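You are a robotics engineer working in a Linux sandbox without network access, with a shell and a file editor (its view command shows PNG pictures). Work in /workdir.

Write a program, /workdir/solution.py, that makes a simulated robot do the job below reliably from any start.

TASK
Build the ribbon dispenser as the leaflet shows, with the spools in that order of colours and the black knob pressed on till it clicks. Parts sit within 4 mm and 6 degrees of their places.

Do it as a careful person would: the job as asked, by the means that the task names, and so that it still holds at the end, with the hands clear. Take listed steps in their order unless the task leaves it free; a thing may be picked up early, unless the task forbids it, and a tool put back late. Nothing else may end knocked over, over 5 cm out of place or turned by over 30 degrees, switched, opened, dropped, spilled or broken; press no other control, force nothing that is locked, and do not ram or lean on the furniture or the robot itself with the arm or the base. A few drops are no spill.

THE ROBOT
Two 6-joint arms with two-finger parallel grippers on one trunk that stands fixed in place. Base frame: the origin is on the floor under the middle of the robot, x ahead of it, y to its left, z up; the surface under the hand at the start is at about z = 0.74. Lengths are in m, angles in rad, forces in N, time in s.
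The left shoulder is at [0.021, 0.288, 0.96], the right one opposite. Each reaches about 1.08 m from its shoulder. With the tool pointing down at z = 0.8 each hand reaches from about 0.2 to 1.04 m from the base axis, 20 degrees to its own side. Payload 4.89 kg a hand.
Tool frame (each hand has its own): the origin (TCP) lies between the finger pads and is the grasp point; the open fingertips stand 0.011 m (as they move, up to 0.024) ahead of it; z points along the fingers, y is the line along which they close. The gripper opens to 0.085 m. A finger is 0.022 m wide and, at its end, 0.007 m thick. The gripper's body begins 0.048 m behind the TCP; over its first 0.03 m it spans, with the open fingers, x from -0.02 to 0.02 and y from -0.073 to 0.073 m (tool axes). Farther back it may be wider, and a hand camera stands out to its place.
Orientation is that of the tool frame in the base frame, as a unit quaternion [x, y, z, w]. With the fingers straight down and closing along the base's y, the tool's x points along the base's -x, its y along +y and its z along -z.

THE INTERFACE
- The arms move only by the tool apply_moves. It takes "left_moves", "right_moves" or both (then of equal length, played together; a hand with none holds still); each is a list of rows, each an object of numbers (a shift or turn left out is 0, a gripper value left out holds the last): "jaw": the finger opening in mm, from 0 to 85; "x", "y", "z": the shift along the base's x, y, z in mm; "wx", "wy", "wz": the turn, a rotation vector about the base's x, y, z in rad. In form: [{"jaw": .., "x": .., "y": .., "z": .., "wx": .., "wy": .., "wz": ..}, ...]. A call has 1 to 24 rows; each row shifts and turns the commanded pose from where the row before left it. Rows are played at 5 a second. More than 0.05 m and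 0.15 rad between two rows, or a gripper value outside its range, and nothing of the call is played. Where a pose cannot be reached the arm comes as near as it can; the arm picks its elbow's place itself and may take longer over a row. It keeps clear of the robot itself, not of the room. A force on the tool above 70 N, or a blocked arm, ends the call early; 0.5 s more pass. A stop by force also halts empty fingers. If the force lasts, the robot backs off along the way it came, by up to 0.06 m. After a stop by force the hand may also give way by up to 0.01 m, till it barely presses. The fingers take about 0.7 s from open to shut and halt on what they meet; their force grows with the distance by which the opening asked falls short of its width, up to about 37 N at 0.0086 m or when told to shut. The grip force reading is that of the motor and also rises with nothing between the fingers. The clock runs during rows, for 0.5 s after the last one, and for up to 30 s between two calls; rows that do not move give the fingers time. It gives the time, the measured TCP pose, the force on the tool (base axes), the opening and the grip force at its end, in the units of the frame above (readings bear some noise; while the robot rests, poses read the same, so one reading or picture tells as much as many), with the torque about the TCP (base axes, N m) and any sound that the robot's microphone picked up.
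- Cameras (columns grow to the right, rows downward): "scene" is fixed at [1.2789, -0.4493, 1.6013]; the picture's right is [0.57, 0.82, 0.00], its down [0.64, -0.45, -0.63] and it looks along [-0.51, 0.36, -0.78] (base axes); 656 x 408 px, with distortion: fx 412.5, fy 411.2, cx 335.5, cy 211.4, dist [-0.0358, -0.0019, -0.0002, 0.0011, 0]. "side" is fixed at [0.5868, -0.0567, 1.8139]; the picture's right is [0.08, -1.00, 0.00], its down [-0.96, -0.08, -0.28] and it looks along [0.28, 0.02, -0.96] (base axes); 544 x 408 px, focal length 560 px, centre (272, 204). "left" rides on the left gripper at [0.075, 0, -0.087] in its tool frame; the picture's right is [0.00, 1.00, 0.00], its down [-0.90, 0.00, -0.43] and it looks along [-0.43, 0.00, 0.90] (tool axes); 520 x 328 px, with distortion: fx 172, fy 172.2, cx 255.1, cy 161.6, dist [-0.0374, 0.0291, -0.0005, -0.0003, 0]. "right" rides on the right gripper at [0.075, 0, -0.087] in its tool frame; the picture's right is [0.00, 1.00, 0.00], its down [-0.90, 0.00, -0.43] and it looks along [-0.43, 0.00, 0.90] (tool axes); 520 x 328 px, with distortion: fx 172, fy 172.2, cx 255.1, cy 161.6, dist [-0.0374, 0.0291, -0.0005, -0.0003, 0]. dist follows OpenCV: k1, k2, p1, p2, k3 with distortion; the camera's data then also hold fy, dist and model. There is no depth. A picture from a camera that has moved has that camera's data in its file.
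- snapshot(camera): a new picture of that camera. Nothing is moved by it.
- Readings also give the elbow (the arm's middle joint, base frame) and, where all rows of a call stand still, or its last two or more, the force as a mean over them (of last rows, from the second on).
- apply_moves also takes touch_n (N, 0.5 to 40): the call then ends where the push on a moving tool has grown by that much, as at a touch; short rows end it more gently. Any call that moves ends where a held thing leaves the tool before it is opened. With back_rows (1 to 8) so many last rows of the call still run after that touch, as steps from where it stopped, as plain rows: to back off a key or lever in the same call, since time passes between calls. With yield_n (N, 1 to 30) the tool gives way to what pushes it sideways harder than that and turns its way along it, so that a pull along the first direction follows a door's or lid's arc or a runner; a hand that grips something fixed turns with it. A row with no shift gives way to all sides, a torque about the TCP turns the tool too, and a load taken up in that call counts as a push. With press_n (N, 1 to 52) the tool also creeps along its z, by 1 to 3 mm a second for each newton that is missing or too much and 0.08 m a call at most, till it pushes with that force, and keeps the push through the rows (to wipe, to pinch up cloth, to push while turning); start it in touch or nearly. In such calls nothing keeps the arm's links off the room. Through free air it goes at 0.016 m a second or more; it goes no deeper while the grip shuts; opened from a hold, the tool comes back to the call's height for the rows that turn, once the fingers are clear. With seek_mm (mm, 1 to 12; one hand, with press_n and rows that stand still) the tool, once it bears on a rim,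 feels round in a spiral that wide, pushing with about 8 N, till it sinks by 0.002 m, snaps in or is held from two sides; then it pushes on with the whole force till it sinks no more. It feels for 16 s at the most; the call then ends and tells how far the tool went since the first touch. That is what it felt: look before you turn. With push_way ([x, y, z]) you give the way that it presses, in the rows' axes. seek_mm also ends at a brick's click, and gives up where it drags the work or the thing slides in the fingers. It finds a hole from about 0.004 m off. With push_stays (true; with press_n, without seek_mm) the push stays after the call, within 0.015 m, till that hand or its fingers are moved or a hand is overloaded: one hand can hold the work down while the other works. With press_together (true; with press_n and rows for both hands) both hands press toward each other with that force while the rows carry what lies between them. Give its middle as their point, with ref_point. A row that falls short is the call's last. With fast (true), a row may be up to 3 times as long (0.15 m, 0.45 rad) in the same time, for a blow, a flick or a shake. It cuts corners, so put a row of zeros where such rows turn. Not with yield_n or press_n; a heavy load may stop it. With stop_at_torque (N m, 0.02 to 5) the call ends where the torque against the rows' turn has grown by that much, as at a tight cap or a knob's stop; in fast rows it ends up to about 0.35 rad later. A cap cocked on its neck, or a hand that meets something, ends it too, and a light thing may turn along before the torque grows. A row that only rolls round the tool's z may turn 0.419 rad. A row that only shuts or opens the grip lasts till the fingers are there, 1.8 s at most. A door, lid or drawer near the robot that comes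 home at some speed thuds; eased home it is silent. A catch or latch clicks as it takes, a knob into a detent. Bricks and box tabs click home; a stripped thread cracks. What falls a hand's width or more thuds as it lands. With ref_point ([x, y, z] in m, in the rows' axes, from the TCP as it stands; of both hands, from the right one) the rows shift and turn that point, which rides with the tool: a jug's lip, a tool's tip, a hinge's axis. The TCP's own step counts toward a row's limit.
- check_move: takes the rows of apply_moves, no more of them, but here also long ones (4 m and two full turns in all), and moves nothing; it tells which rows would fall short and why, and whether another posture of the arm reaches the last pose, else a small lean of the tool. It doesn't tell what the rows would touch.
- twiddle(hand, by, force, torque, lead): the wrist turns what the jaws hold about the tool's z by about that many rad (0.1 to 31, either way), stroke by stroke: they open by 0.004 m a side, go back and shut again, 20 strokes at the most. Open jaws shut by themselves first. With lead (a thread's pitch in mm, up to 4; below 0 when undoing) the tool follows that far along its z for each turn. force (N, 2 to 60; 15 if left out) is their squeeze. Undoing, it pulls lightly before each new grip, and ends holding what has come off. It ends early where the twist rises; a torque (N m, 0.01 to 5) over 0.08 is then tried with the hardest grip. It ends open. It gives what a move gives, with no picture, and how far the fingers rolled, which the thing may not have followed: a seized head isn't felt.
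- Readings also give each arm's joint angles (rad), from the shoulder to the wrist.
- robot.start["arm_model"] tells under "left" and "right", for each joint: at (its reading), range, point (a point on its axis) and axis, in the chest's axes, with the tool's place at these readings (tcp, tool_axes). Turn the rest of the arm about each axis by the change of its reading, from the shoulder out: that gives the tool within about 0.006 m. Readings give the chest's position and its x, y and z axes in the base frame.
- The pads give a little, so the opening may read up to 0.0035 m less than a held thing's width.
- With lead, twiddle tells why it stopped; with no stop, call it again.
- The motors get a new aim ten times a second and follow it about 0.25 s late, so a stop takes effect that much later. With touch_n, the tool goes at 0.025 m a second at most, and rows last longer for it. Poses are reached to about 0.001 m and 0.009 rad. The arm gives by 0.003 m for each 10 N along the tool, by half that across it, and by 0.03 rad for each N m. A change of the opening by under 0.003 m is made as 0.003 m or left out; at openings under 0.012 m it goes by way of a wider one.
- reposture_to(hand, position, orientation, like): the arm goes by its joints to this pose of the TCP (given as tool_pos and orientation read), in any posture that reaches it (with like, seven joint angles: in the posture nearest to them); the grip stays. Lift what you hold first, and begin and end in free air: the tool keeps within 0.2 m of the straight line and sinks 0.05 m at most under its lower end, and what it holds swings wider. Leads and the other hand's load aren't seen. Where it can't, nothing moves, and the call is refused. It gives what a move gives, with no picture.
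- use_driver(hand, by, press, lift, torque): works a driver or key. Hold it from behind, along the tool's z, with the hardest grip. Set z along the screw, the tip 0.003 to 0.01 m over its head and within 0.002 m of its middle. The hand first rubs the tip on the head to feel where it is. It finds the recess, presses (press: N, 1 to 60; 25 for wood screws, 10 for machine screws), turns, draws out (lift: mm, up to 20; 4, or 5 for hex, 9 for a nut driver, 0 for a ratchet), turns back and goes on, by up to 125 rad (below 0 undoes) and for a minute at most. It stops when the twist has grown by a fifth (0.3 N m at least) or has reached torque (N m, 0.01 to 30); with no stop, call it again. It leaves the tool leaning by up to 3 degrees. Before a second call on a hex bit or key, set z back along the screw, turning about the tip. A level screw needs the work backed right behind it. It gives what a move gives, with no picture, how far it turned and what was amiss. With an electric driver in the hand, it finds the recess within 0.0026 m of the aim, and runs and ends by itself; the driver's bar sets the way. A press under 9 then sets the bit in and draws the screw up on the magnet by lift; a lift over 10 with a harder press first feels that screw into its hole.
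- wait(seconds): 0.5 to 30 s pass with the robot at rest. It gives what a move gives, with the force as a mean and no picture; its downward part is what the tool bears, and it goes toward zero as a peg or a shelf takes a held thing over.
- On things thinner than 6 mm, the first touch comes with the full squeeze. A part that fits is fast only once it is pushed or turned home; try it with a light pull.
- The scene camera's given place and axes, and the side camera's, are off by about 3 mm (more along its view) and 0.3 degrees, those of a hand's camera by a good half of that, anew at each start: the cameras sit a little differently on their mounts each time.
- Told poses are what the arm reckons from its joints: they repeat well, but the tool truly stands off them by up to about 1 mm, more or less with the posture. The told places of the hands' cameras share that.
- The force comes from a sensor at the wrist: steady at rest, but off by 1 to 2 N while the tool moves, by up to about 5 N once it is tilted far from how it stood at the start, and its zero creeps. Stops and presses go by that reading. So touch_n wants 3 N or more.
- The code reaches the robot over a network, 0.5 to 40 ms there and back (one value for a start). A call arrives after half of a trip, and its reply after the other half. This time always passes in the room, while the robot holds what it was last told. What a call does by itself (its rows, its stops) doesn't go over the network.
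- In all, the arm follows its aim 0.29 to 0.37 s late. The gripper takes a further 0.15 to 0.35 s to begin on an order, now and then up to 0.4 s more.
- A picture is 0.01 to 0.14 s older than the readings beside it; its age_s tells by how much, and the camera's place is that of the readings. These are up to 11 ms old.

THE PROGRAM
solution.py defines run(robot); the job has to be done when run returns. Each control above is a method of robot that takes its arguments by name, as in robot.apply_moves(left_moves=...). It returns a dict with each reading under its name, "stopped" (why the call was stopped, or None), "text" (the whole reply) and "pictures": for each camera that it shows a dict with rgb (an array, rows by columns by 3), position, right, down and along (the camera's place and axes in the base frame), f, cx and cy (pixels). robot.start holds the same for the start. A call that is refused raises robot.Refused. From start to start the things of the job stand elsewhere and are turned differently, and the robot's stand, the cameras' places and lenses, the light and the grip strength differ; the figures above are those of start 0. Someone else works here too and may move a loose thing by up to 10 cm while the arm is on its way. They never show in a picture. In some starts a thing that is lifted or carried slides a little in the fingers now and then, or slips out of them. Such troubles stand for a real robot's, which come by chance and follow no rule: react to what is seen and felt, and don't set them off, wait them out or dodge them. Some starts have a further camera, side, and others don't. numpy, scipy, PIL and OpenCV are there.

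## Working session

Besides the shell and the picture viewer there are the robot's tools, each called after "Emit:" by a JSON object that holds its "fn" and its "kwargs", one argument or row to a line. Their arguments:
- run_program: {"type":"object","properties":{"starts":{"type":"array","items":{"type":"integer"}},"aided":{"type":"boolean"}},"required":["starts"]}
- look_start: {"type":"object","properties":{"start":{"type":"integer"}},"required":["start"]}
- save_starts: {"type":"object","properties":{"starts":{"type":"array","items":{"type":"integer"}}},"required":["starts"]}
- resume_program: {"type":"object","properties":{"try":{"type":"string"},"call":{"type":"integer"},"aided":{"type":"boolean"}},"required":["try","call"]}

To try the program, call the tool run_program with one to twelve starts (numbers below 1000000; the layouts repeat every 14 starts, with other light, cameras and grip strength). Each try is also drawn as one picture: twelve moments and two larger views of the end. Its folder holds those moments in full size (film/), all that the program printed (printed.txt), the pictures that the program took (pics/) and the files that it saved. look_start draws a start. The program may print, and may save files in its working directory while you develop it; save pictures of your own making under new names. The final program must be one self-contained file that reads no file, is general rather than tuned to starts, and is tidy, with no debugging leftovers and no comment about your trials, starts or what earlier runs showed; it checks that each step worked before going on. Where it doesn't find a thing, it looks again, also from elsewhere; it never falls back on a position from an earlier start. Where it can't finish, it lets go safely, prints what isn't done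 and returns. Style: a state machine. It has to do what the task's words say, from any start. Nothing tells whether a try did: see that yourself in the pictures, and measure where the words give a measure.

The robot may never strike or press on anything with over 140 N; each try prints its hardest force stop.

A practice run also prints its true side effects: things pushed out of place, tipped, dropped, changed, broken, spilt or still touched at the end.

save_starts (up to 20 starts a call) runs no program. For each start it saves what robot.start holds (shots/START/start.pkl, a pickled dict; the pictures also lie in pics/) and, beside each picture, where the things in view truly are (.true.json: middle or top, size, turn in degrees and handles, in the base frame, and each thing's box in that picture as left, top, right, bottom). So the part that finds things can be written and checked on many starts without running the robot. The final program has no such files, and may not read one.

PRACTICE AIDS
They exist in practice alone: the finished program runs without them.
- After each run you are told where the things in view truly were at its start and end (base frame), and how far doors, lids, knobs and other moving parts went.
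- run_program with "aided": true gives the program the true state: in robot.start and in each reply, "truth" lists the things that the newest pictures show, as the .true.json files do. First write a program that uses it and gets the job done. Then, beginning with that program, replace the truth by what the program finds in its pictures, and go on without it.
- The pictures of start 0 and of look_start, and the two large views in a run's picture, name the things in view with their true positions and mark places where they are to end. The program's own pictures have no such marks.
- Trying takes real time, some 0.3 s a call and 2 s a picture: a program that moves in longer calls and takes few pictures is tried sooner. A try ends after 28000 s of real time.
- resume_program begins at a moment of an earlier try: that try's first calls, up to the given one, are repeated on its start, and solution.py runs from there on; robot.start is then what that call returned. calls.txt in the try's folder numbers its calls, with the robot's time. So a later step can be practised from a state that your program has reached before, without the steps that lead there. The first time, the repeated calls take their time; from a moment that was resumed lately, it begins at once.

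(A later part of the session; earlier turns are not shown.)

Emit:
{"fn": "run_program", "kwargs": {
  "starts": [149,70,79,157,158,159,160,161,162,163,164,165],
  "aided": true
}}

```text
start 149: the program ran to its end; ended at 906 s after 566 calls; force stops 0; side effects: none; picture: runs/032_start149/film.png
truly, at the start (base frame, m): dispenser base middle [0.905, -0.067, 0.755], turned -25.0 degrees; purple satin spool middle [0.825, 0.303, 0.757], turned 30.0 degrees; teal satin spool middle [0.818, 0.207, 0.757], turned 45.0 degrees; yellow satin spool middle [0.93, 0.368, 0.757], turned 149.0 degrees; pink satin spool middle [0.768, 0.08, 0.751], turned -169.0 degrees; red satin spool middle [0.954, 0.267, 0.754], turned -176.0 degrees; beech cheek middle [0.904, -0.234, 0.777], turned -94.0 degrees; beech cheek middle [0.899, -0.294, 0.777], turned -94.0 degrees; spindle middle [0.817, -0.308, 0.76], turned -4.0 degrees; brass guide bar middle [0.763, -0.304, 0.76], turned 176.0 degrees; end knob middle [1.042, -0.305, 0.75], turned -82.0 degrees
truly, at the end (base frame, m): dispenser base middle [0.762, -0.062, 0.755], turned -90.0 degrees; purple satin spool middle [0.78, -0.01, 0.786], turned 0.0 degrees; teal satin spool middle [0.778, -0.036, 0.786], turned 0.0 degrees; yellow satin spool middle [0.779, -0.062, 0.785], turned 0.0 degrees; pink satin spool middle [0.778, -0.088, 0.786], turned 180.0 degrees; red satin spool middle [0.778, -0.114, 0.785], turned 0.0 degrees; beech cheek middle [0.763, 0.008, 0.777], turned -90.0 degrees; beech cheek middle [0.763, -0.132, 0.777], turned -90.0 degrees; spindle middle [0.779, -0.062, 0.785], turned 0.0 degrees; brass guide bar middle [0.733, -0.062, 0.778], turned 0.0 degrees;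 end knob middle [0.779, 0.026, 0.785], turned 0.0 degrees
340/76 TROUBLE the spool 2 is not where it was
The ribbon dispenser is built.

start 70: the program ran to its end; ended at 1178 s after 717 calls; force stops 0; side effects: none; picture: runs/032_start70/film.png
truly, at the start (base frame, m): dispenser base middle [0.86, -0.036, 0.755], turned -37.0 degrees; purple satin spool middle [0.796, 0.323, 0.757], turned -57.0 degrees; teal satin spool middle [0.852, 0.141, 0.757], turned -79.0 degrees; yellow satin spool middle [0.888, 0.361, 0.757], turned 167.0 degrees; pink satin spool middle [0.76, 0.208, 0.755], turned 63.0 degrees; red satin spool middle [0.909, 0.23, 0.757], turned -5.0 degrees; beech cheek middle [0.915, -0.232, 0.777], turned -90.0 degrees; beech cheek middle [0.915, -0.292, 0.777], turned -90.0 degrees; spindle middle [0.834, -0.312, 0.76], turned 0.0 degrees; brass guide bar middle [0.78, -0.312, 0.76], turned 180.0 degrees; end knob middle [0.965, -0.426, 0.756], turned 131.0 degrees; frame board middle [0.865, -0.317, 0.749], turned -90.0 degrees
truly, at the end (base frame, m): dispenser base middle [0.765, -0.023, 0.755], turned -89.0 degrees; purple satin spool middle [0.782, 0.029, 0.786], turned -179.0 degrees; teal satin spool middle [0.783, 0.003, 0.786], turned 1.0 degrees; yellow satin spool middle [0.783, -0.023, 0.785], turned 1.0 degrees; pink satin spool middle [0.782, -0.049, 0.785], turned -179.0 degrees; red satin spool middle [0.782, -0.075, 0.785], turned -179.0 degrees; beech cheek middle [0.765, 0.047, 0.777], turned -89.0 degrees; beech cheek middle [0.768, -0.093, 0.777], turned -89.0 degrees; spindle middle [0.783, -0.024, 0.785], turned 1.0 degrees; brass guide bar middle [0.736, -0.023, 0.778], turned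 1.0 degrees; end knob middle [0.781, 0.064, 0.785], turned 1.0 degrees
709/120 TROUBLE right hand: the knob has slipped out
755/143 TROUBLE no way to take the knob
806/148 TROUBLE the knob is not where it was
846/165 TROUBLE the knob is not where it was
896/191 TROUBLE no way to take the knob
The ribbon dispenser is built.

start 79: the program ran to its end; ended at 843 s after 535 calls; force stops 0; side effects: none; picture: runs/032_start79/film.png
truly, at the start (base frame, m): dispenser base middle [0.905, -0.067, 0.755], turned -25.0 degrees; purple satin spool middle [0.825, 0.303, 0.757], turned 30.0 degrees; teal satin spool middle [0.818, 0.207, 0.757], turned 45.0 degrees; yellow satin spool middle [0.93, 0.368, 0.757], turned 149.0 degrees; pink satin spool middle [0.768, 0.08, 0.751], turned -169.0 degrees; red satin spool middle [0.954, 0.267, 0.754], turned -176.0 degrees; beech cheek middle [0.904, -0.234, 0.777], turned -94.0 degrees; beech cheek middle [0.899, -0.294, 0.777], turned -94.0 degrees; spindle middle [0.817, -0.308, 0.76], turned -4.0 degrees; brass guide bar middle [0.763, -0.304, 0.76], turned 176.0 degrees; end knob middle [1.042, -0.305, 0.75], turned -82.0 degrees; frame board middle [0.848, -0.315, 0.749], turned -94.0 degrees; spool board middle [0.852, 0.253, 0.743], turned -90.0 degrees
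truly, at the end (base frame, m): dispenser base middle [0.765, -0.064, 0.755], turned -90.0 degrees; purple satin spool middle [0.783, -0.012, 0.786], turned 0.0 degrees; teal satin spool middle [0.782, -0.037, 0.785], turned 0.0 degrees; yellow satin spool middle [0.782, -0.063, 0.785], turned 0.0 degrees; pink satin spool middle [0.782, -0.089, 0.785], turned 180.0 degrees; red satin spool middle [0.781, -0.116, 0.785], turned 0.0 degrees; beech cheek middle [0.766, 0.006, 0.777], turned -90.0 degrees; beech cheek middle [0.766, -0.133, 0.777], turned -90.0 degrees; spindle middle [0.782, -0.064, 0.785], turned 0.0 degrees; brass guide bar middle [0.736, -0.062, 0.778], turned 0.0 degrees; end knob middle [0.782, 0.024, 0.785], turned 0.0 degrees
The ribbon dispenser is built.

start 157: the program ran to its end; ended at 927 s after 570 calls; force stops 0; side effects: none; picture: runs/032_start157/film.png
truly, at the start (base frame, m): dispenser base middle [0.837, -0.081, 0.755], turned 156.0 degrees; purple satin spool middle [0.76, 0.245, 0.757], turned -90.0 degrees; teal satin spool middle [0.822, 0.061, 0.755], turned 13.0 degrees; yellow satin spool middle [0.844, 0.287, 0.757], turned -90.0 degrees; pink satin spool middle [0.711, 0.101, 0.756], turned 125.0 degrees; red satin spool middle [0.844, 0.203, 0.757], turned -90.0 degrees; beech cheek middle [0.823, -0.288, 0.777], turned -80.0 degrees; beech cheek middle [0.834, -0.347, 0.777], turned -80.0 degrees; spindle middle [0.757, -0.381, 0.76], turned 10.0 degrees; brass guide bar middle [0.704, -0.39, 0.76], turned -170.0 degrees; end knob middle [0.984, -0.451, 0.75], turned -69.0 degrees; spool board middle [0.802, 0.203, 0.743], turned -90.0 degrees; frame board middle [0.789, -0.38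, 0.749], turned -80.0 degrees
truly, at the end (base frame, m): dispenser base middle [0.765, -0.101, 0.755], turned -90.0 degrees; purple satin spool middle [0.781, -0.049, 0.785], turned 0.0 degrees; teal satin spool middle [0.781, -0.075, 0.785], turned 180.0 degrees; yellow satin spool middle [0.782, -0.1, 0.785], turned 0.0 degrees; pink satin spool middle [0.781, -0.126, 0.785], turned 0.0 degrees; red satin spool middle [0.781, -0.153, 0.785], turned 180.0 degrees; beech cheek middle [0.766, -0.031, 0.777], turned -90.0 degrees; beech cheek middle [0.765, -0.17, 0.777], turned -90.0 degrees; spindle middle [0.782, -0.101, 0.785], turned 0.0 degrees; brass guide bar middle [0.735, -0.1, 0.778], turned 0.0 degrees; end knob middle [0.782, -0.013, 0.785], turned 0.0 degrees
824/143 TROUBLE right hand: the guide bar has slipped out
The ribbon dispenser is built.

start 158: the program ran to its end; ended at 1078 s after 628 calls; force stops 0; side effects: none; picture: runs/032_start158/film.png
truly, at the start (base frame, m): dispenser base middle [0.824, -0.044, 0.755], turned 18.0 degrees; purple satin spool middle [0.773, 0.291, 0.757], turned -93.0 degrees; teal satin spool middle [0.845, 0.148, 0.757], turned 97.0 degrees; yellow satin spool middle [0.828, 0.36, 0.757], turned 15.0 degrees; pink satin spool middle [0.723, 0.177, 0.757], turned -179.0 degrees; red satin spool middle [0.919, 0.265, 0.754], turned -60.0 degrees; beech cheek middle [0.844, -0.237, 0.777], turned -100.0 degrees; beech cheek middle [0.834, -0.296, 0.777], turned -100.0 degrees; spindle middle [0.751, -0.302, 0.76], turned -10.0 degrees; brass guide bar middle [0.697, -0.292, 0.76], turned 170.0 degrees; end knob middle [0.866, -0.352, 0.756], turned -134.0 degrees; frame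 board middle [0.78, -0.312, 0.749], turned -100.0 degrees; spool board middle [0.812, 0.247, 0.743], turned -93.0 degrees
truly, at the end (base frame, m): dispenser base middle [0.765, -0.03, 0.755], turned -90.0 degrees; purple satin spool middle [0.782, 0.022, 0.786], turned 0.0 degrees; teal satin spool middle [0.783, -0.004, 0.786], turned -180.0 degrees; yellow satin spool middle [0.782, -0.03, 0.785], turned 0.0 degrees; pink satin spool middle [0.783, -0.056, 0.786], turned 0.0 degrees; red satin spool middle [0.782, -0.082, 0.786], turned 0.0 degrees; beech cheek middle [0.766, 0.04, 0.777], turned -90.0 degrees; beech cheek middle [0.766, -0.1, 0.777], turned -90.0 degrees; spindle middle [0.782, -0.031, 0.785], turned 0.0 degrees; brass guide bar middle [0.736, -0.03, 0.778], turned 0.0 degrees; end knob middle [0.782, 0.057, 0.785], turned 0.0 degrees
221/76 TROUBLE right hand: the right cheek has slipped out
875/239 TROUBLE the knob sits badly in the hand
The ribbon dispenser is built.

start 159: the program ran to its end; ended at 827 s after 548 calls; force stops 0; side effects: none; picture: runs/032_start159/film.png
truly, at the start (base frame, m): dispenser base middle [0.838, 0.03, 0.755], turned -107.0 degrees; purple satin spool middle [0.804, 0.399, 0.757], turned -67.0 degrees; teal satin spool middle [0.894, 0.219, 0.757], turned -90.0 degrees; yellow satin spool middle [0.901, 0.379, 0.757], turned 8.0 degrees; pink satin spool middle [0.777, 0.187, 0.757], turned 3.0 degrees; red satin spool middle [0.983, 0.296, 0.751], turned -11.0 degrees; beech cheek middle [0.884, -0.177, 0.777], turned -91.0 degrees; beech cheek middle [0.883, -0.237, 0.777], turned -91.0 degrees; spindle middle [0.802, -0.255, 0.76], turned -1.0 degrees; brass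 guide bar middle [0.748, -0.254, 0.76], turned 179.0 degrees; end knob middle [1.025, -0.294, 0.75], turned -156.0 degrees; frame board middle [0.833, -0.261, 0.749], turned -91.0 degrees
truly, at the end (base frame, m): dispenser base middle [0.767, -0.004, 0.755], turned -91.0 degrees; purple satin spool middle [0.786, 0.047, 0.786], turned 179.0 degrees; teal satin spool middle [0.783, 0.022, 0.785], turned -1.0 degrees; yellow satin spool middle [0.785, -0.004, 0.785], turned 179.0 degrees; pink satin spool middle [0.783, -0.03, 0.786], turned -1.0 degrees; red satin spool middle [0.782, -0.057, 0.785], turned 179.0 degrees; beech cheek middle [0.769, 0.065, 0.777], turned -91.0 degrees; beech cheek middle [0.767, -0.074, 0.777], turned -91.0 degrees; spindle middle [0.784, -0.005, 0.785], turned -1.0 degrees; brass guide bar middle [0.738, -0.003, 0.778], turned -1.0 degrees; end knob middle [0.785, 0.083, 0.785], turned -1.0 degrees
The ribbon dispenser is built.

start 160: the program ran to its end; ended at 914 s after 575 calls; force stops 0; side effects: none; picture: runs/032_start160/film.png
truly, at the start (base frame, m): dispenser base middle [0.887, -0.028, 0.755], turned -30.0 degrees; purple satin spool middle [0.815, 0.358, 0.757], turned -118.0 degrees; teal satin spool middle [0.896, 0.151, 0.754], turned -92.0 degrees; yellow satin spool middle [0.899, 0.379, 0.757], turned -87.0 degrees; pink satin spool middle [0.8, 0.145, 0.754], turned 27.0 degrees; red satin spool middle [0.952, 0.299, 0.755], turned 167.0 degrees; beech cheek middle [0.913, -0.189, 0.777], turned -87.0 degrees; beech cheek middle [0.916, -0.249, 0.777], turned -87.0 degrees; spindle middle [0.836, -0.273, 0.76], turned 3.0 degrees; brass guide bar middle [0.782, -0.275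, 0.76], turned -177.0 degrees; end knob middle [0.72, -0.26, 0.75], turned 65.0 degrees; frame board middle [0.867, -0.276, 0.749], turned -87.0 degrees
truly, at the end (base frame, m): dispenser base middle [0.765, -0.019, 0.755], turned -90.0 degrees; purple satin spool middle [0.781, 0.033, 0.786], turned 0.0 degrees; teal satin spool middle [0.783, 0.008, 0.785], turned 0.0 degrees; yellow satin spool middle [0.782, -0.018, 0.786], turned -180.0 degrees; pink satin spool middle [0.781, -0.044, 0.786], turned 180.0 degrees; red satin spool middle [0.781, -0.071, 0.786], turned 0.0 degrees; beech cheek middle [0.766, 0.051, 0.777], turned -90.0 degrees; beech cheek middle [0.766, -0.089, 0.777], turned -90.0 degrees; spindle middle [0.782, -0.019, 0.785], turned 0.0 degrees; brass guide bar middle [0.736, -0.019, 0.778], turned 0.0 degrees; end knob middle [0.781, 0.069, 0.785], turned -180.0 degrees
727/127 TROUBLE the knob is not where it was
The ribbon dispenser is built.

start 161: the program ran to its end; ended at 899 s after 543 calls; force stops 0; side effects: none; picture: runs/032_start161/film.png
truly, at the start (base frame, m): dispenser base middle [0.86, -0.017, 0.755], turned -180.0 degrees; purple satin spool middle [0.798, 0.339, 0.757], turned -127.0 degrees; teal satin spool middle [0.911, 0.21, 0.757], turned 75.0 degrees; yellow satin spool middle [0.877, 0.367, 0.757], turned -102.0 degrees; pink satin spool middle [0.78, 0.225, 0.757], turned -163.0 degrees; red satin spool middle [0.985, 0.272, 0.751], turned 178.0 degrees; beech cheek middle [0.907, -0.182, 0.777], turned -90.0 degrees; beech cheek middle [0.907, -0.242, 0.777], turned -90.0 degrees; spindle middle [0.826, -0.262, 0.76], turned 0.0 degrees; brass guide bar middle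 [0.772, -0.262, 0.76], turned -180.0 degrees; end knob middle [0.977, -0.322, 0.753], turned -160.0 degrees; spool board middle [0.852, 0.303, 0.743], turned -90.0 degrees
truly, at the end (base frame, m): dispenser base middle [0.766, -0.002, 0.755], turned -90.0 degrees; purple satin spool middle [0.784, 0.05, 0.785], turned 0.0 degrees; teal satin spool middle [0.782, 0.024, 0.786], turned 0.0 degrees; yellow satin spool middle [0.783, -0.002, 0.785], turned -1.0 degrees; pink satin spool middle [0.782, -0.028, 0.785], turned 0.0 degrees; red satin spool middle [0.782, -0.055, 0.786], turned 180.0 degrees; beech cheek middle [0.767, 0.067, 0.777], turned -90.0 degrees; beech cheek middle [0.767, -0.072, 0.777], turned -90.0 degrees; spindle middle [0.783, -0.003, 0.785], turned 0.0 degrees; brass guide bar middle [0.737, -0.002, 0.778], turned 0.0 degrees; end knob middle [0.783, 0.085, 0.785], turned 0.0 degrees
The ribbon dispenser is built.

start 162: the program ran to its end; ended at 375 s after 208 calls; force stops 0; side effects: none; picture: runs/032_start162/film.png
truly, at the start (base frame, m): dispenser base middle [0.79, 0.012, 0.755], turned -41.0 degrees; purple satin spool middle [0.76, 0.345, 0.757], turned -90.0 degrees; teal satin spool middle [0.85, 0.168, 0.755], turned -139.0 degrees; yellow satin spool middle [0.775, 0.417, 0.757], turned 10.0 degrees; pink satin spool middle [0.759, 0.237, 0.757], turned -157.0 degrees; red satin spool middle [0.873, 0.282, 0.757], turned -86.0 degrees; beech cheek middle [0.85, -0.178, 0.777], turned -91.0 degrees; beech cheek middle [0.849, -0.238, 0.777], turned -91.0 degrees; spindle middle [0.768, -0.257, 0.76], turned -1.0 degrees; brass guide bar middle [0.714, -0.256, 0.76], turned 179.0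 degrees; end knob middle [0.893, -0.358, 0.756], turned 138.0 degrees; spool board middle [0.802, 0.303, 0.743], turned -90.0 degrees; frame board middle [0.799, -0.262, 0.749], turned -91.0 degrees
truly, at the end (base frame, m): dispenser base middle [0.766, 0.002, 0.755], turned -90.0 degrees; purple satin spool middle [0.76, 0.345, 0.757], turned -90.0 degrees; teal satin spool middle [0.85, 0.168, 0.755], turned -139.0 degrees; yellow satin spool middle [0.775, 0.417, 0.757], turned 10.0 degrees; pink satin spool middle [0.759, 0.237, 0.757], turned -157.0 degrees; red satin spool middle [0.873, 0.282, 0.757], turned -86.0 degrees; beech cheek middle [0.85, -0.178, 0.777], turned -91.0 degrees; beech cheek middle [0.849, -0.238, 0.777], turned -91.0 degrees; spindle middle [0.768, -0.257, 0.76], turned -1.0 degrees; brass guide bar middle [0.714, -0.256, 0.76], turned 179.0 degrees; end knob middle [0.893, -0.358, 0.756], turned 138.0 degrees; leaflet middle [1.102, 0.052, 0.873], turned -99.0 degrees; frame board middle [0.799, -0.262, 0.749], turned -91.0 degrees; pink cloth middle [1.247, -0.362, 0.755], its own corners [[1.177, -0.323, 0.741], [1.142, -0.38, 0.75], [1.339, -0.387, 0.741], [1.313, -0.263, 0.741]], 30% lying open
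98/26 TROUBLE the leaflet is not where it was
133/35 TROUBLE the leaflet is not where it was
157/42 TROUBLE the leaflet is not to be seen
183/50 TROUBLE the leaflet is not to be seen
226/62 TROUBLE the leaflet is not where it was
261/72 TROUBLE the leaflet is not where it was
298/83 TROUBLE the leaflet is not where it was
338/94 TROUBLE the leaflet is not where it was
375/106 TROUBLE the leaflet is not where it was
dev limit

start 163: the program ran to its end; ended at 889 s after 559 calls; force stops 0; side effects: none; picture: runs/032_start163/film.png
truly, at the start (base frame, m): dispenser base middle [0.905, -0.067, 0.755], turned -25.0 degrees; purple satin spool middle [0.825, 0.303, 0.757], turned 30.0 degrees; teal satin spool middle [0.818, 0.207, 0.757], turned 45.0 degrees; yellow satin spool middle [0.93, 0.368, 0.757], turned 149.0 degrees; pink satin spool middle [0.768, 0.08, 0.751], turned -169.0 degrees; red satin spool middle [0.954, 0.267, 0.754], turned -176.0 degrees; beech cheek middle [0.904, -0.234, 0.777], turned -94.0 degrees; beech cheek middle [0.899, -0.294, 0.777], turned -94.0 degrees; spindle middle [0.817, -0.308, 0.76], turned -4.0 degrees; brass guide bar middle [0.763, -0.304, 0.76], turned 176.0 degrees; end knob middle [1.042, -0.305, 0.75], turned -82.0 degrees
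truly, at the end (base frame, m): dispenser base middle [0.765, -0.063, 0.755], turned -89.0 degrees; purple satin spool middle [0.78, -0.011, 0.786], turned 1.0 degrees; teal satin spool middle [0.78, -0.037, 0.785], turned 1.0 degrees; yellow satin spool middle [0.782, -0.063, 0.785], turned 1.0 degrees; pink satin spool middle [0.782, -0.089, 0.785], turned -179.0 degrees; red satin spool middle [0.782, -0.115, 0.785], turned 1.0 degrees; beech cheek middle [0.767, -0.133, 0.777], turned -89.0 degrees; beech cheek middle [0.764, 0.007, 0.777], turned -89.0 degrees; spindle middle [0.782, -0.063, 0.785], turned 1.0 degrees; brass guide bar middle [0.736, -0.063, 0.778], turned 1.0 degrees; end knob middle [0.78, 0.025, 0.785], turned 1.0 degrees
The ribbon dispenser is built.

start 164: the program ran to its end; ended at 836 s after 556 calls; force stops 0; side effects: none; picture: runs/032_start164/film.png
truly, at the start (base frame, m): dispenser base middle [0.861, -0.093, 0.755], turned -124.0 degrees; purple satin spool middle [0.82, 0.303, 0.757], turned 175.0 degrees; teal satin spool middle [0.895, 0.066, 0.756], turned 8.0 degrees; yellow satin spool middle [0.898, 0.279, 0.757], turned -90.0 degrees; pink satin spool middle [0.766, 0.086, 0.756], turned -81.0 degrees; red satin spool middle [0.903, 0.179, 0.757], turned 24.0 degrees; beech cheek middle [0.907, -0.282, 0.777], turned -90.0 degrees; beech cheek middle [0.907, -0.342, 0.777], turned -90.0 degrees; spindle middle [0.826, -0.362, 0.76], turned 0.0 degrees; brass guide bar middle [0.772, -0.362, 0.76], turned -180.0 degrees; end knob middle [0.933, -0.411, 0.756], turned -51.0 degrees; frame board middle [0.857, -0.367, 0.749], turned -90.0 degrees; spool board middle [0.856, 0.195,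 0.743], turned -90.0 degrees
truly, at the end (base frame, m): dispenser base middle [0.765, -0.078, 0.755], turned -90.0 degrees; purple satin spool middle [0.782, -0.025, 0.785], turned 180.0 degrees; teal satin spool middle [0.781, -0.052, 0.786], turned 0.0 degrees; yellow satin spool middle [0.782, -0.078, 0.785], turned 0.0 degrees; pink satin spool middle [0.783, -0.103, 0.785], turned 180.0 degrees; red satin spool middle [0.783, -0.13, 0.786], turned 180.0 degrees; beech cheek middle [0.766, -0.008, 0.777], turned -90.0 degrees; beech cheek middle [0.766, -0.148, 0.777], turned -90.0 degrees; spindle middle [0.782, -0.078, 0.785], turned 0.0 degrees; brass guide bar middle [0.736, -0.078, 0.778], turned 0.0 degrees; end knob middle [0.782, 0.01, 0.785], turned 0.0 degrees
The ribbon dispenser is built.

start 165: the program ran to its end; ended at 799 s after 512 calls; force stops 0; side effects: none; picture: runs/032_start165/film.png
truly, at the start (base frame, m): dispenser base middle [0.859, -0.024, 0.755], turned 40.0 degrees; purple satin spool middle [0.831, 0.299, 0.757], turned -92.0 degrees; teal satin spool middle [0.911, 0.171, 0.757], turned -92.0 degrees; yellow satin spool middle [0.917, 0.338, 0.757], turned -92.0 degrees; pink satin spool middle [0.829, 0.215, 0.757], turned -92.0 degrees; red satin spool middle [0.945, 0.258, 0.757], turned 37.0 degrees; beech cheek middle [0.907, -0.232, 0.777], turned -90.0 degrees; beech cheek middle [0.907, -0.292, 0.777], turned -90.0 degrees; spindle middle [0.826, -0.312, 0.76], turned 0.0 degrees; brass guide bar middle [0.772, -0.312, 0.76], turned -180.0 degrees; end knob middle [0.709, -0.275, 0.75], turned -95.0 degrees
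truly, at the end (base frame, m): dispenser base middle [0.766, -0.025, 0.755], turned -90.0 degrees; purple satin spool middle [0.782, 0.028, 0.785], turned 0.0 degrees; teal satin spool middle [0.782, 0.002, 0.785], turned 0.0 degrees; yellow satin spool middle [0.782, -0.024, 0.786], turned 0.0 degrees; pink satin spool middle [0.782, -0.05, 0.785], turned 0.0 degrees; red satin spool middle [0.782, -0.077, 0.785], turned -180.0 degrees; beech cheek middle [0.766, 0.045, 0.777], turned -90.0 degrees; beech cheek middle [0.768, -0.095, 0.777], turned -90.0 degrees; spindle middle [0.783, -0.025, 0.785], turned 1.0 degrees; brass guide bar middle [0.737, -0.025, 0.778], turned 1.0 degrees; end knob middle [0.782, 0.063, 0.785], turned 1.0 degrees
The ribbon dispenser is built.
```

```bash
cd /workdir; ls dev; cat runs/032_start162/notes.txt | head -80; ls runs/032_start162
```

```text
all.py
base.py
bench.py
dev_hooks.py
e1.py
e10.py
e2.py
e3.py
e4.py
e5.py
e6.py
e7.py
e8.py
e9.py
ed.py
final.sh
lv.py
lvo.py
mk.sh
mkck.py
models_dev.py
mont.py
old
p0_geom.py
p1_parts.py
p2_grasps.py
p3_vision.py
p4_hand.py
p5_find.py
p6_scene.py
p7_plan.py
p8_job.py
py
replay.py
sim_plan.py
t1.py
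t10.py
t11.py
t12.py
t13.py
t14.py
t15.py
t16.py
t17.py
t18.py
t19.py
t2.py
t20.py
t21.py
t22.py
t23.py
t24.py
t25.py
t26.py
t27.py
t28.py
t29.py
t3.py
t30.py
t31.py
t31o.py
t32.py
t4.py
t5.py
t6.py
t7.py
t8.py
t9.py
tf.py
vt.py
xb.py
0/1 == START base #0
0/1 wall -580.0
0/1 == SURVEY base #1
19/10   found base s0.69 w0.63 t0.7 n1637 at [787.   11.1 762.9] v7
19/19   found leaflet s0.41 w0.25 t1.0 n738 at [1006.3   65.7  740.8] v7
19/19 == NEXT base #17
19/19 == SET_BASE base #17
19/20 base path (790, 10) (765, 0) 1 10 5
19/20 choose 10 left
44/20 base s0.92 w0.86 n921 at [789.9  10.9 757.1] v8 d [ 2.9 -0.2 -5.8] [ 0.2 -0.2 -0.3]
44/20 choose 10 left
46/20 base s0.93 w0.87 n926 at [790.   10.6 756.9] v9 d [ 0.2 -0.3 -0.2] [ 0.2 -0.1  0. ]
47/21 base s0.93 w0.90 n1747 at [790.   10.6 757. ] v10 d [-0.1 -0.   0.2] [ 0.2 -0.2  0. ]
48/21    settle [-0.2 -1.3  0. ]
49/21    settle [0.3 0.  0.1]
53/21 closed base 48.0 [-0.5  1.4  0.6] [-0.  -0.   0.3] lean 0
58/21 == NEXT base #31
58/21 == CALIBRATE base #31
72/21 calibrate s0.90 w0.85 n4684 at [765.3   1.9 759.2] v11 d [-0.1  0.8 -1.6] [-0.1 -0.2 -0. ] [ 1.  -0.6 -2.5] [-2.8 -0.6 -2.7]
90/23 calibrate s0.87 w0.79 n4468 at [766.    1.3 758.8] v16 d [ 0.7 -0.6 -0.3] [-0.   0.1 -0. ] [ 0.4 -0.9  3.6] [-5.1 -0.6  2.3]
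90/23 == NEXT base #52
90/23 == READ_LEAFLET base #52
98/26 confirm leaflet s0.36 w0.15 t1.0 n354 at [1006.2   67.1  742.1] v22 d [-0.1  1.4  1.3] [ 0.8 -0.5  0.8]
98/26 TROUBLE the leaflet is not where it was
98/26 == RECOVER base #56
105/26 == SURVEY base #57
122/26 confirm base s0.81 w0.77 t1.0 n1933 at [765.7   1.4 759.7] v29 d [-0.3  0.2  0.9] [-0.1  0.   0.2]
122/32   found leaflet s0.52 w0.28 t1.0 n712 at [1006.9   64.9  742.7] v29
122/32 == NEXT base #72
122/32 == READ_LEAFLET base #72
133/35 confirm leaflet s0.37 w0.23 t1.0 n380 at [1005.5   66.3  742.7] v31 d [-1.4  1.4  0. ] [ 0.6 -0.2  0.5]
133/35 TROUBLE the leaflet is not where it was
133/35 == RECOVER base #76
140/35 == SURVEY base #77
157/35 confirm base s0.76 w0.68 t0.7 n2239 at [765.6   1.2 759.1] v38 d [-0.  -0.2 -0.6] [ 0.   0.3 -0.2]
157/42 TROUBLE the leaflet is not to be seen
157/42 == RECOVER base #92
167/42 == SURVEY base #93
183/42 confirm base s0.77 w0.53 t0.7 n2601 at [765.8   1.3 759. ] v45 d [ 0.1  0.1 -0.1] [-0.3 -0.1  0. ]
183/50 TROUBLE the leaflet is not to be seen
183/50 == RECOVER base #108
195/50 == SURVEY base #109
212/51 confirm base s0.77 w0.71 t0.9 n2046 at [765.5   1.2 759.7] v52 d [-0.3 -0.1  0.7] [ 0.4 -0.1  0.1]
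212/58   found leaflet s0.50 w0.40 t1.0 n896 at [1004.8   65.4  744.6] v52
212/59 == NEXT base #124
212/59 == READ_LEAFLET base #124
226/62 confirm leaflet s0.46 w0.25 t1.0 n431 at [1005.7   66.9  742.7] v54 d [ 0.9  1.4 -1.9] [ 0.3 -0.1 -0.1]
226/62 TROUBLE the leaflet is not where it was
226/62 == RECOVER base #128
232/62 == SURVEY base #129
249/62 confirm base s0.79 w0.76 t0.9 n1905 at [765.8   1.4 759.8] v61 d [0.3 0.2 0. ] [-0.1 -0.   0.1]
249/69   found leaflet s0.51 w0.27 t0.9 n722 at [1008.6   63.5  741.3] v61
249/69 == NEXT base #144
249/69 == READ_LEAFLET base #144
261/72 confirm leaflet s0.33 w0.20 t0.8 n345 at [1013.5   93.5  736.7] v63 d [ 5.  30.1 -4.6] [-0.6  0.4  0.1]
261/72 TROUBLE the leaflet is not where it was
261/72 == RECOVER base #148
268/72 == SURVEY base #149
286/73 confirm base s0.81 w0.73 t1.0 n2378 at [765.8   1.3 759.3] v70 d [ 0.  -0.1 -0.5] [ 0.2  0.  -0.2]
286/79   found leaflet s0.53 w0.33 t0.8 n803 at [1005.8   65.5  743.7] v70
286/79 == NEXT base #164
286/79 == READ_LEAFLET base #164
298/83 confirm leaflet s0.34 w0.21 t1.0 n354 at [1005.8   66.4  742.9] v72 d [-0.   0.9 -0.8] [ 0.1 -0.2 -0.3]
298/83 TROUBLE the leaflet is not where it was
298/83 == RECOVER base #168
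306/83 == SURVEY base #169
325/83 confirm base s0.76 w0.62 t0.9 n2567 at [765.8   1.4 759.4] v79 d [-0.1  0.   0.2] [-0.2  0.   0. ]
325/91   found leaflet s0.42 w0.26 t1.0 n636 at [1004.5   65.2  745. ] v79
325/91 == NEXT base #184
325/91 == READ_LEAFLET base #184
338/94 confirm leaflet s0.41 w0.26 t1.0 n386 at [1006.    66.8  742.4] v81 d [ 1.5  1.6 -2.6] [ 0.2 -0.4 -0.3]
338/94 TROUBLE the leaflet is not where it was
338/94 == RECOVER base #188
345/94 == SURVEY base #189
362/95 confirm base s0.76 w0.69 t0.7 n2032 at [765.4   1.1 759.9] v88 d [-0.4 -0.3  0.5] [ 0.2 -0.1 -0. ]
362/102   found leaflet s0.48 w0.38 t1.0 n864 at [1005.1   65.2  744.7] v88
362/102 == NEXT base #204
362/102 == READ_LEAFLET base #204
375/106 confirm leaflet s0.41 w0.34 t1.0 n415 at [1005.9   66.4  742.7] v90 d [ 0.8  1.2 -2. ] [ 0.1 -0.  -0.2]
375/106 TROUBLE the leaflet is not where it was
calls.txt
ckpt.pkl
film
film.png
log.pkl
notes.txt
pics
printed.txt
rgb.bin
solution.py
```

```bash
cd /workdir/dev; wc -l p*.py; cat p6_scene.py
```

```text
   190 p0_geom.py
   141 p1_parts.py
    82 p2_grasps.py
   175 p3_vision.py
   154 p4_hand.py
   217 p5_find.py
   268 p6_scene.py
   273 p7_plan.py
   470 p8_job.py
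  1970 total
# ---------------------------------------------------------------- what is known of the table

class Part:
    """A thing on the table."""

    def __init__(self, name, kind, shape, grasps=(), seat=None):
        self.name, self.kind, self.shape, self.grasps = name, kind, shape, grasps
        self.round = kind in ("spool", "spindle", "knob", "bar")
        self.seat = seat          # its place in the base's frame
        self.pose = None          # None while it is lost
        self.last_pose = None     # where it surely was last
        self.colour = None
        self.fitted = False
        self.misses = []          # tool poses with which it could not be taken
        self.times_laid = 0       # how often it was laid down for a better grasp

    def squared(self, T):
        """The same pose, but a round part's rolled about its axis so that some grasps come from straight above."""
        return pose(T[:3, 3], frame_zy(T[:3, 2], Z if abs(T[2, 2]) < 0.997 else X)) if self.round else T


class Scene:
    CELL, CORNER = 4, np.array([560, -660, TABLE])

    def __init__(self, hands):
        self.hands = hands
        self.base = Part("base", "base", base_shape(), base_grasps())
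        self.leaflet = Part("leaflet", "leaflet", leaflet_shape())
        cheek, spool = (cheek_shape(), cheek_grasps()), (spool_shape(), spool_grasps())
        self.cheeks = [Part(name + " cheek", "cheek", *cheek, pose(MORTISE * [side, 1, 1]))
                       for name, side in (("left", -1), ("right", 1))]
        self.spools = [Part("spool %d" % (k + 1), "spool", *spool, pose(AXLE + (k - 2) * PITCH * X, ALONG_AXLE))
                       for k in range(5)]
        self.spindle = Part("spindle", "spindle", spindle_shape(), spindle_grasps(), pose(AXLE, ALONG_AXLE))
        self.knob = Part("knob", "knob", knob_shape(), knob_grasps(), pose(AXLE - 87.5 * X, frame_zy(-X, Y)))
        self.bar = Part("guide bar", "bar", bar_shape(), bar_grasps(), pose(NOTCH, ALONG_AXLE))
        self.parts = self.cheeks + self.spools + [self.spindle, self.knob, self.bar]
        self.things = [self.base, self.leaflet] + self.parts
        self.clicked = False
        self.free = None

    def others(self, *but):
        """Shapes and poses of all known things but these."""
        for part in self.parts:
            if part.fitted:
                part.pose = None if self.base.pose is None else self.base.pose @ part.seat
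        for hand in self.hands:
            if hand.held:
                hand.held.pose = hand.tool @ hand.grip
        return [(thing.shape, thing.pose) for thing in self.things if thing.pose is not None and thing not in but]

    def to_do(self):
        return [part for part in self.parts if not part.fitted]

    def fitted(self):
        return [part for part in self.parts if part.fitted]

    def assembly(self):
        return self.others(self.leaflet, *self.to_do())

    def model(self, thing):
        """The shape to look for, and the other things; the base goes with its cheeks and spools."""
        members = tuple(p for p in self.cheeks + self.spools if p.fitted) if thing is self.base else ()
        return joined(thing, members), self.others(thing, *members)

    def off_seat(self, part, T=None):
        """The shift of the part (or of this pose of it) from its seat, in the base's frame, and its turn from it."""
        T = inv(self.base.pose) @ (part.pose if T is None else T)
        along = T[:3, 2] @ part.seat[:3, 2]
        along = abs(along) if part.kind in ("spool", "bar") else along
        return (T - part.seat)[:3, 3], np.arccos(np.clip(along, -1, 1)) if part.round else gap(T, part.seat)[1]

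    def in_seat(self, part, T):
        if T is None or part.seat is None or self.base.pose is None:
            return False
        shift, angle = self.off_seat(part, T)
        within = (4, 8, 8) if part is self.spindle else 4      # of a threaded spindle only the ends show
        return np.linalg.norm(shift / within) < 1 and angle < rad(6) and (part is not self.knob or self.clicked)

    def threaded(self, part):
        """Whether the spindle is part way through the cheeks, or the knob on its tip."""
        shift, angle = self.off_seat(part)
        length = {"spindle": 172, "knob": 16}.get(part.kind, 0)
        return abs(shift[0]) < length and np.hypot(*shift[1:]) < 3 + 0.1 * abs(shift[0]) and angle < 0.3

    def place(self, thing, T, sure=False):
        """Notes where a thing was seen, or that it is lost, and whether it sits in its seat."""
        if sure or thing.fitted:
            thing.last_pose = T if sure else thing.pose
        thing.pose, thing.fitted = T, self.in_seat(thing, T)

    def captive(self, part):
        """Whether the spindle, or the knob on it, locks the part in its seat."""
        locked = self.clicked or (self.spindle.fitted and part is not self.spindle)
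        return locked and part.fitted and part is not self.bar

    # ------------------------------------------------------------ reading the views

    def confirm(self, things, views):
        """Measures those of the things anew that two views show; one that is gone counts as lost."""
        sightings = {}
        for thing in things:
            shape, others = self.model(thing)
            guess = thing.last_pose if thing.pose is None else thing.pose
            twins = [(p.shape, p.pose) for p in self.parts if p.kind == thing.kind and p.pose is not None]
            if guess is None or self.captive(thing) or (thing.pose is None and overlaps(shape, guess, twins)):
                continue
            middle = carry(guess, shape.marks.mean(0))
            close = [view for view in views if np.linalg.norm(middle - view.camera[:3, 3]) < 0.85 * SIGHT_RANGE
                     and len(view.visible_edges(shape, guess, others)[0]) > 40]
            if len(close) > 1:
                seen = sightings[thing] = Sighting(thing.kind, shape, guess, close, others, (4, 3, 2, 1.5))
                note("confirm " + thing.name, seen, close[-1], guess)
                # The edges of spools in a row run together; there the colour tells.
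                in_row = (thing.kind == "spool" and self.in_seat(thing, seen.pose) and seen.share > 0.35
                          and seen.tint > 0.6 and seen.colour is not None and self.spool_of(seen.colour) is thing)
                self.place(thing, seen.pose if seen.sound or in_row else None, seen.sure)
        return sightings

    def find(self, things, views):
        """Confirms the things, and searches all over the views for the lost ones."""
        self.confirm(things, views)
        for kind in ("base", "leaflet", "spool", "cheek", "spindle", "bar", "knob"):
            lost = [thing for thing in things if thing.kind == kind and thing.pose is None and not thing.fitted]
            if not lost or (kind != "base" and self.base.pose is None):
                continue
            shape, others = self.model(lost[0])
            sightings = search(kind, shape, views, others, 6 + 4 * len(lost))
            good = distinct(shape, sightings, others)
            if kind in ("base", "leaflet"):
                sightings += second_looks(kind, shape, sightings, views, others)
            elif len(good) < len(lost):
                hints = [seen.middle for seen in sightings if seen not in good and seen.tint > 0.4]
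                sightings += search(kind, shape, views, others, 20, hints[:4])
            self.assign(lost, distinct(shape, sightings, others))

    def examine(self, part, views, target):
        """Measures the part in close views of the target; in doubt, searches all round there for it."""
        seen = self.confirm([part], views).get(part)
        if part.fitted or (seen and seen.sure and part is not self.knob):
            return
        self.place(part, None)
        kind, (shape, others) = part.kind, self.model(part)
        sightings = [seen] if seen and seen.sound else []
        sightings += search(kind, shape, views, others, 10)
        if not any(seen.sure for _, seen in self.pairs([part], distinct(shape, sightings, others))):
            sightings += search(kind, shape, views, others, 40, [target], 120)
        if kind == "knob":
            sightings += second_looks(kind, shape, distinct(shape, sightings, others), views, others)
        self.assign([part], [seen for seen in distinct(shape, sightings, others) if seen.sure or kind != "cheek"])

    def assign(self, lost, sightings):
        for thing, seen in self.pairs(lost, sightings):
            note("  found " + thing.name, seen, seen.views[-1])
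            self.place(thing, seen.pose, seen.sure)

    def spool_of(self, colour):
        return min(self.spools, key=lambda spool: np.linalg.norm(spool.colour - colour))

    def pairs(self, lost, sightings):
        """Pairs lost things with sightings, spools by colour; a full set also teaches how the real colours look."""
        if lost[0].kind != "spool":
            return list(zip(lost, sightings))
        sightings = [sighting for sighting in sightings if sighting.colour is not None]
        if len(lost) == 5 and len(sightings) >= 5:
            unlike = np.array([[np.linalg.norm(spool.colour - s.colour) for s in sightings[:5]] for spool in lost])
            order = linear_sum_assignment(unlike)[1]
            note("colours", order, unlike[range(5), order] * 100)
            if unlike[range(5), order].max() < 0.6:
                for spool, k in zip(lost, order):
                    spool.colour = sightings[k].colour
        pairs = {self.spool_of(sighting.colour): sighting for sighting in reversed(sightings)}
        return [(spool, pairs[spool]) for spool in lost if spool in pairs]

    def read_order(self, views):
        """Takes the spools' colours, left to right, from the leaflet's picture of the dispenser from above."""
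        shape, others = self.model(self.leaflet)
        sightings = [Sighting("leaflet", shape, self.leaflet.pose, views, others, (5, 3, 2, 1.5))]
        for _ in range(2):
            sightings += second_looks("leaflet", shape, sightings, views, others)
        seen = max(sightings, key=lambda sighting: sighting.merit)
        note("confirm leaflet", seen, views[-1], self.leaflet.pose)
        self.place(self.leaflet, seen.pose if seen.sound and seen.share > 0.6 else None)
        if self.leaflet.pose is None:
            raise Trouble("the leaflet is not where it was")
        patch = list(product((-2, 0, 2), (-6, 0, 6)))
        bands = [colours_at(carry(seen.pose, [on_leaflet(152 + 12.2 * k + right, 75 + up) for right, up in patch]),
                            views)[:, :2] for k in range(-2, 3)]
        if min(map(len, bands)) < 5:
            raise Trouble("the leaflet's colours are out of sight")
        colours = [np.median(band, 0) for band in bands]
        mottle = max(np.linalg.norm(band - colour, axis=1).mean() for band, colour in zip(bands, colours))
        note("bands", *[c * 100 for c in colours], mottle.round(2))
        if min(np.linalg.norm(a - b) for a, b in combinations(colours + [np.zeros(2)], 2)) < 0.1 + mottle:
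            raise Trouble("the leaflet's colours cannot be told apart")
        for spool, colour in zip(self.spools, colours):
            spool.colour = colour

    def chart(self, views):
        """Maps how far each spot is from anything but bare table top and the base."""
        spots = self.CORNER + self.CELL * np.array(list(product(range(150), range(300), (0,))))
        bare = np.zeros(len(spots), bool)
        for view in views:
            shown = np.flatnonzero(looks_like("table", view.under(view.colour, spots)) * view.under(view.clear, spots))
            bare[shown[~view.hidden(spots[shown], self.others(self.base), 0)]] = True
        bare |= (np.abs(carry(inv(self.base.pose), spots)[:, :2]) < PLATE[:2] + 8).all(1)
        bare = cv2.medianBlur(bare.reshape(150, 300).astype(np.uint8), 3)
        self.free = self.CELL * cv2.distanceTransform(np.pad(bare[1:-1, 1:-1], 1), cv2.DIST_L2, 5)

    def clearance(self, points):
        cells = ((points - self.CORNER)[:, :2] / self.CELL).round().astype(int)
        return self.free[tuple(np.clip(cells, 0, np.array(self.free.shape) - 1).T)].min()

    def fit_base(self, view):
        """The base's pose by this view, or None if too little of it is in sight."""
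        (shape, others), best = self.model(self.base), None
        for slide in (0, 6, -6, 12, -12):
            fit = Fit(shape, self.base.pose @ pose(slide * X), [view], (4, 4, 1, .003, .003, .03), others=others)
            if not best or fit.weakest > best.weakest + 0.05:
                best = fit
            if best.tried < 150 or best.weakest > 0.6:
                break
        note("base", best, view, self.base.pose)
        return best.pose if best.tried >= 150 and best.weakest > 0.4 else None

    def align(self, own, helper):
        """Measures the base in a picture from each hand, and makes the helper's agree with the other."""
        seen = self.fit_base(own)
        if seen is not None:
            self.base.pose = seen
        again = self.fit_base(helper)
        if again is None and seen is None:
            raise Trouble("the base is not where it was")
        if again is not None:
            level = shifted(again, (self.base.pose - again)[2, 3] * Z)
            if seen is None and np.greater(gap(level, self.base.pose), (3, 0.02)).any():
                self.base.pose = level
            helper.told = self.base.pose @ inv(again) @ helper.told
        return [own, helper]

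    def track_held(self, hand, views, least_share):
        """Measures how the part sits between the pads; it may have slid or swung there."""
        part, pivot, best = hand.held, (tip_ahead(hand.width) - 9) * Z, None
        for slide, swing in ((0, 0), (5 * Z, 0), (10 * Z, 0), (0, .2), (0, -.2), (6 * Z, .2), (6 * Z, -.2),
                             (7 * X, 0), (-7 * X, 0)):
            guess = hand.tool @ pose(pivot + slide, turn(Y * swing)) @ pose(-pivot) @ hand.grip
            fit = Fit(part.shape, guess, views, (4, 0.5, 4, .015, .1, .03), others=self.others(part),
                      axes=hand.tool[:3, :3], pivot=carry(hand.tool, pivot))
            fit.tint = tint(part.kind, colours_at(carry(fit.pose, part.shape.marks), views, self.others(part)))
            fit.merit = fit.share + fit.weakest + fit.tint
            if not best or fit.merit > best.merit + 0.08:
                best = fit
            if best.weakest > 0.7:
                break
        note("held " + part.name, best, views[-1], hand.tool @ hand.grip)
        if best.share < least_share:
            raise Trouble("the %s is not in the hand as it was taken" % part.name)
        hand.grip = inv(hand.tool) @ best.pose


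@lru_cache(None)
def joined(thing, members):
    if not members:
        return thing.shape
    shape = Shape(thing.shape.marks)
    for member, T in [(thing, np.eye(4))] + [(part, part.seat) for part in members]:
        shape.add(member.shape, T)
    return shape
```

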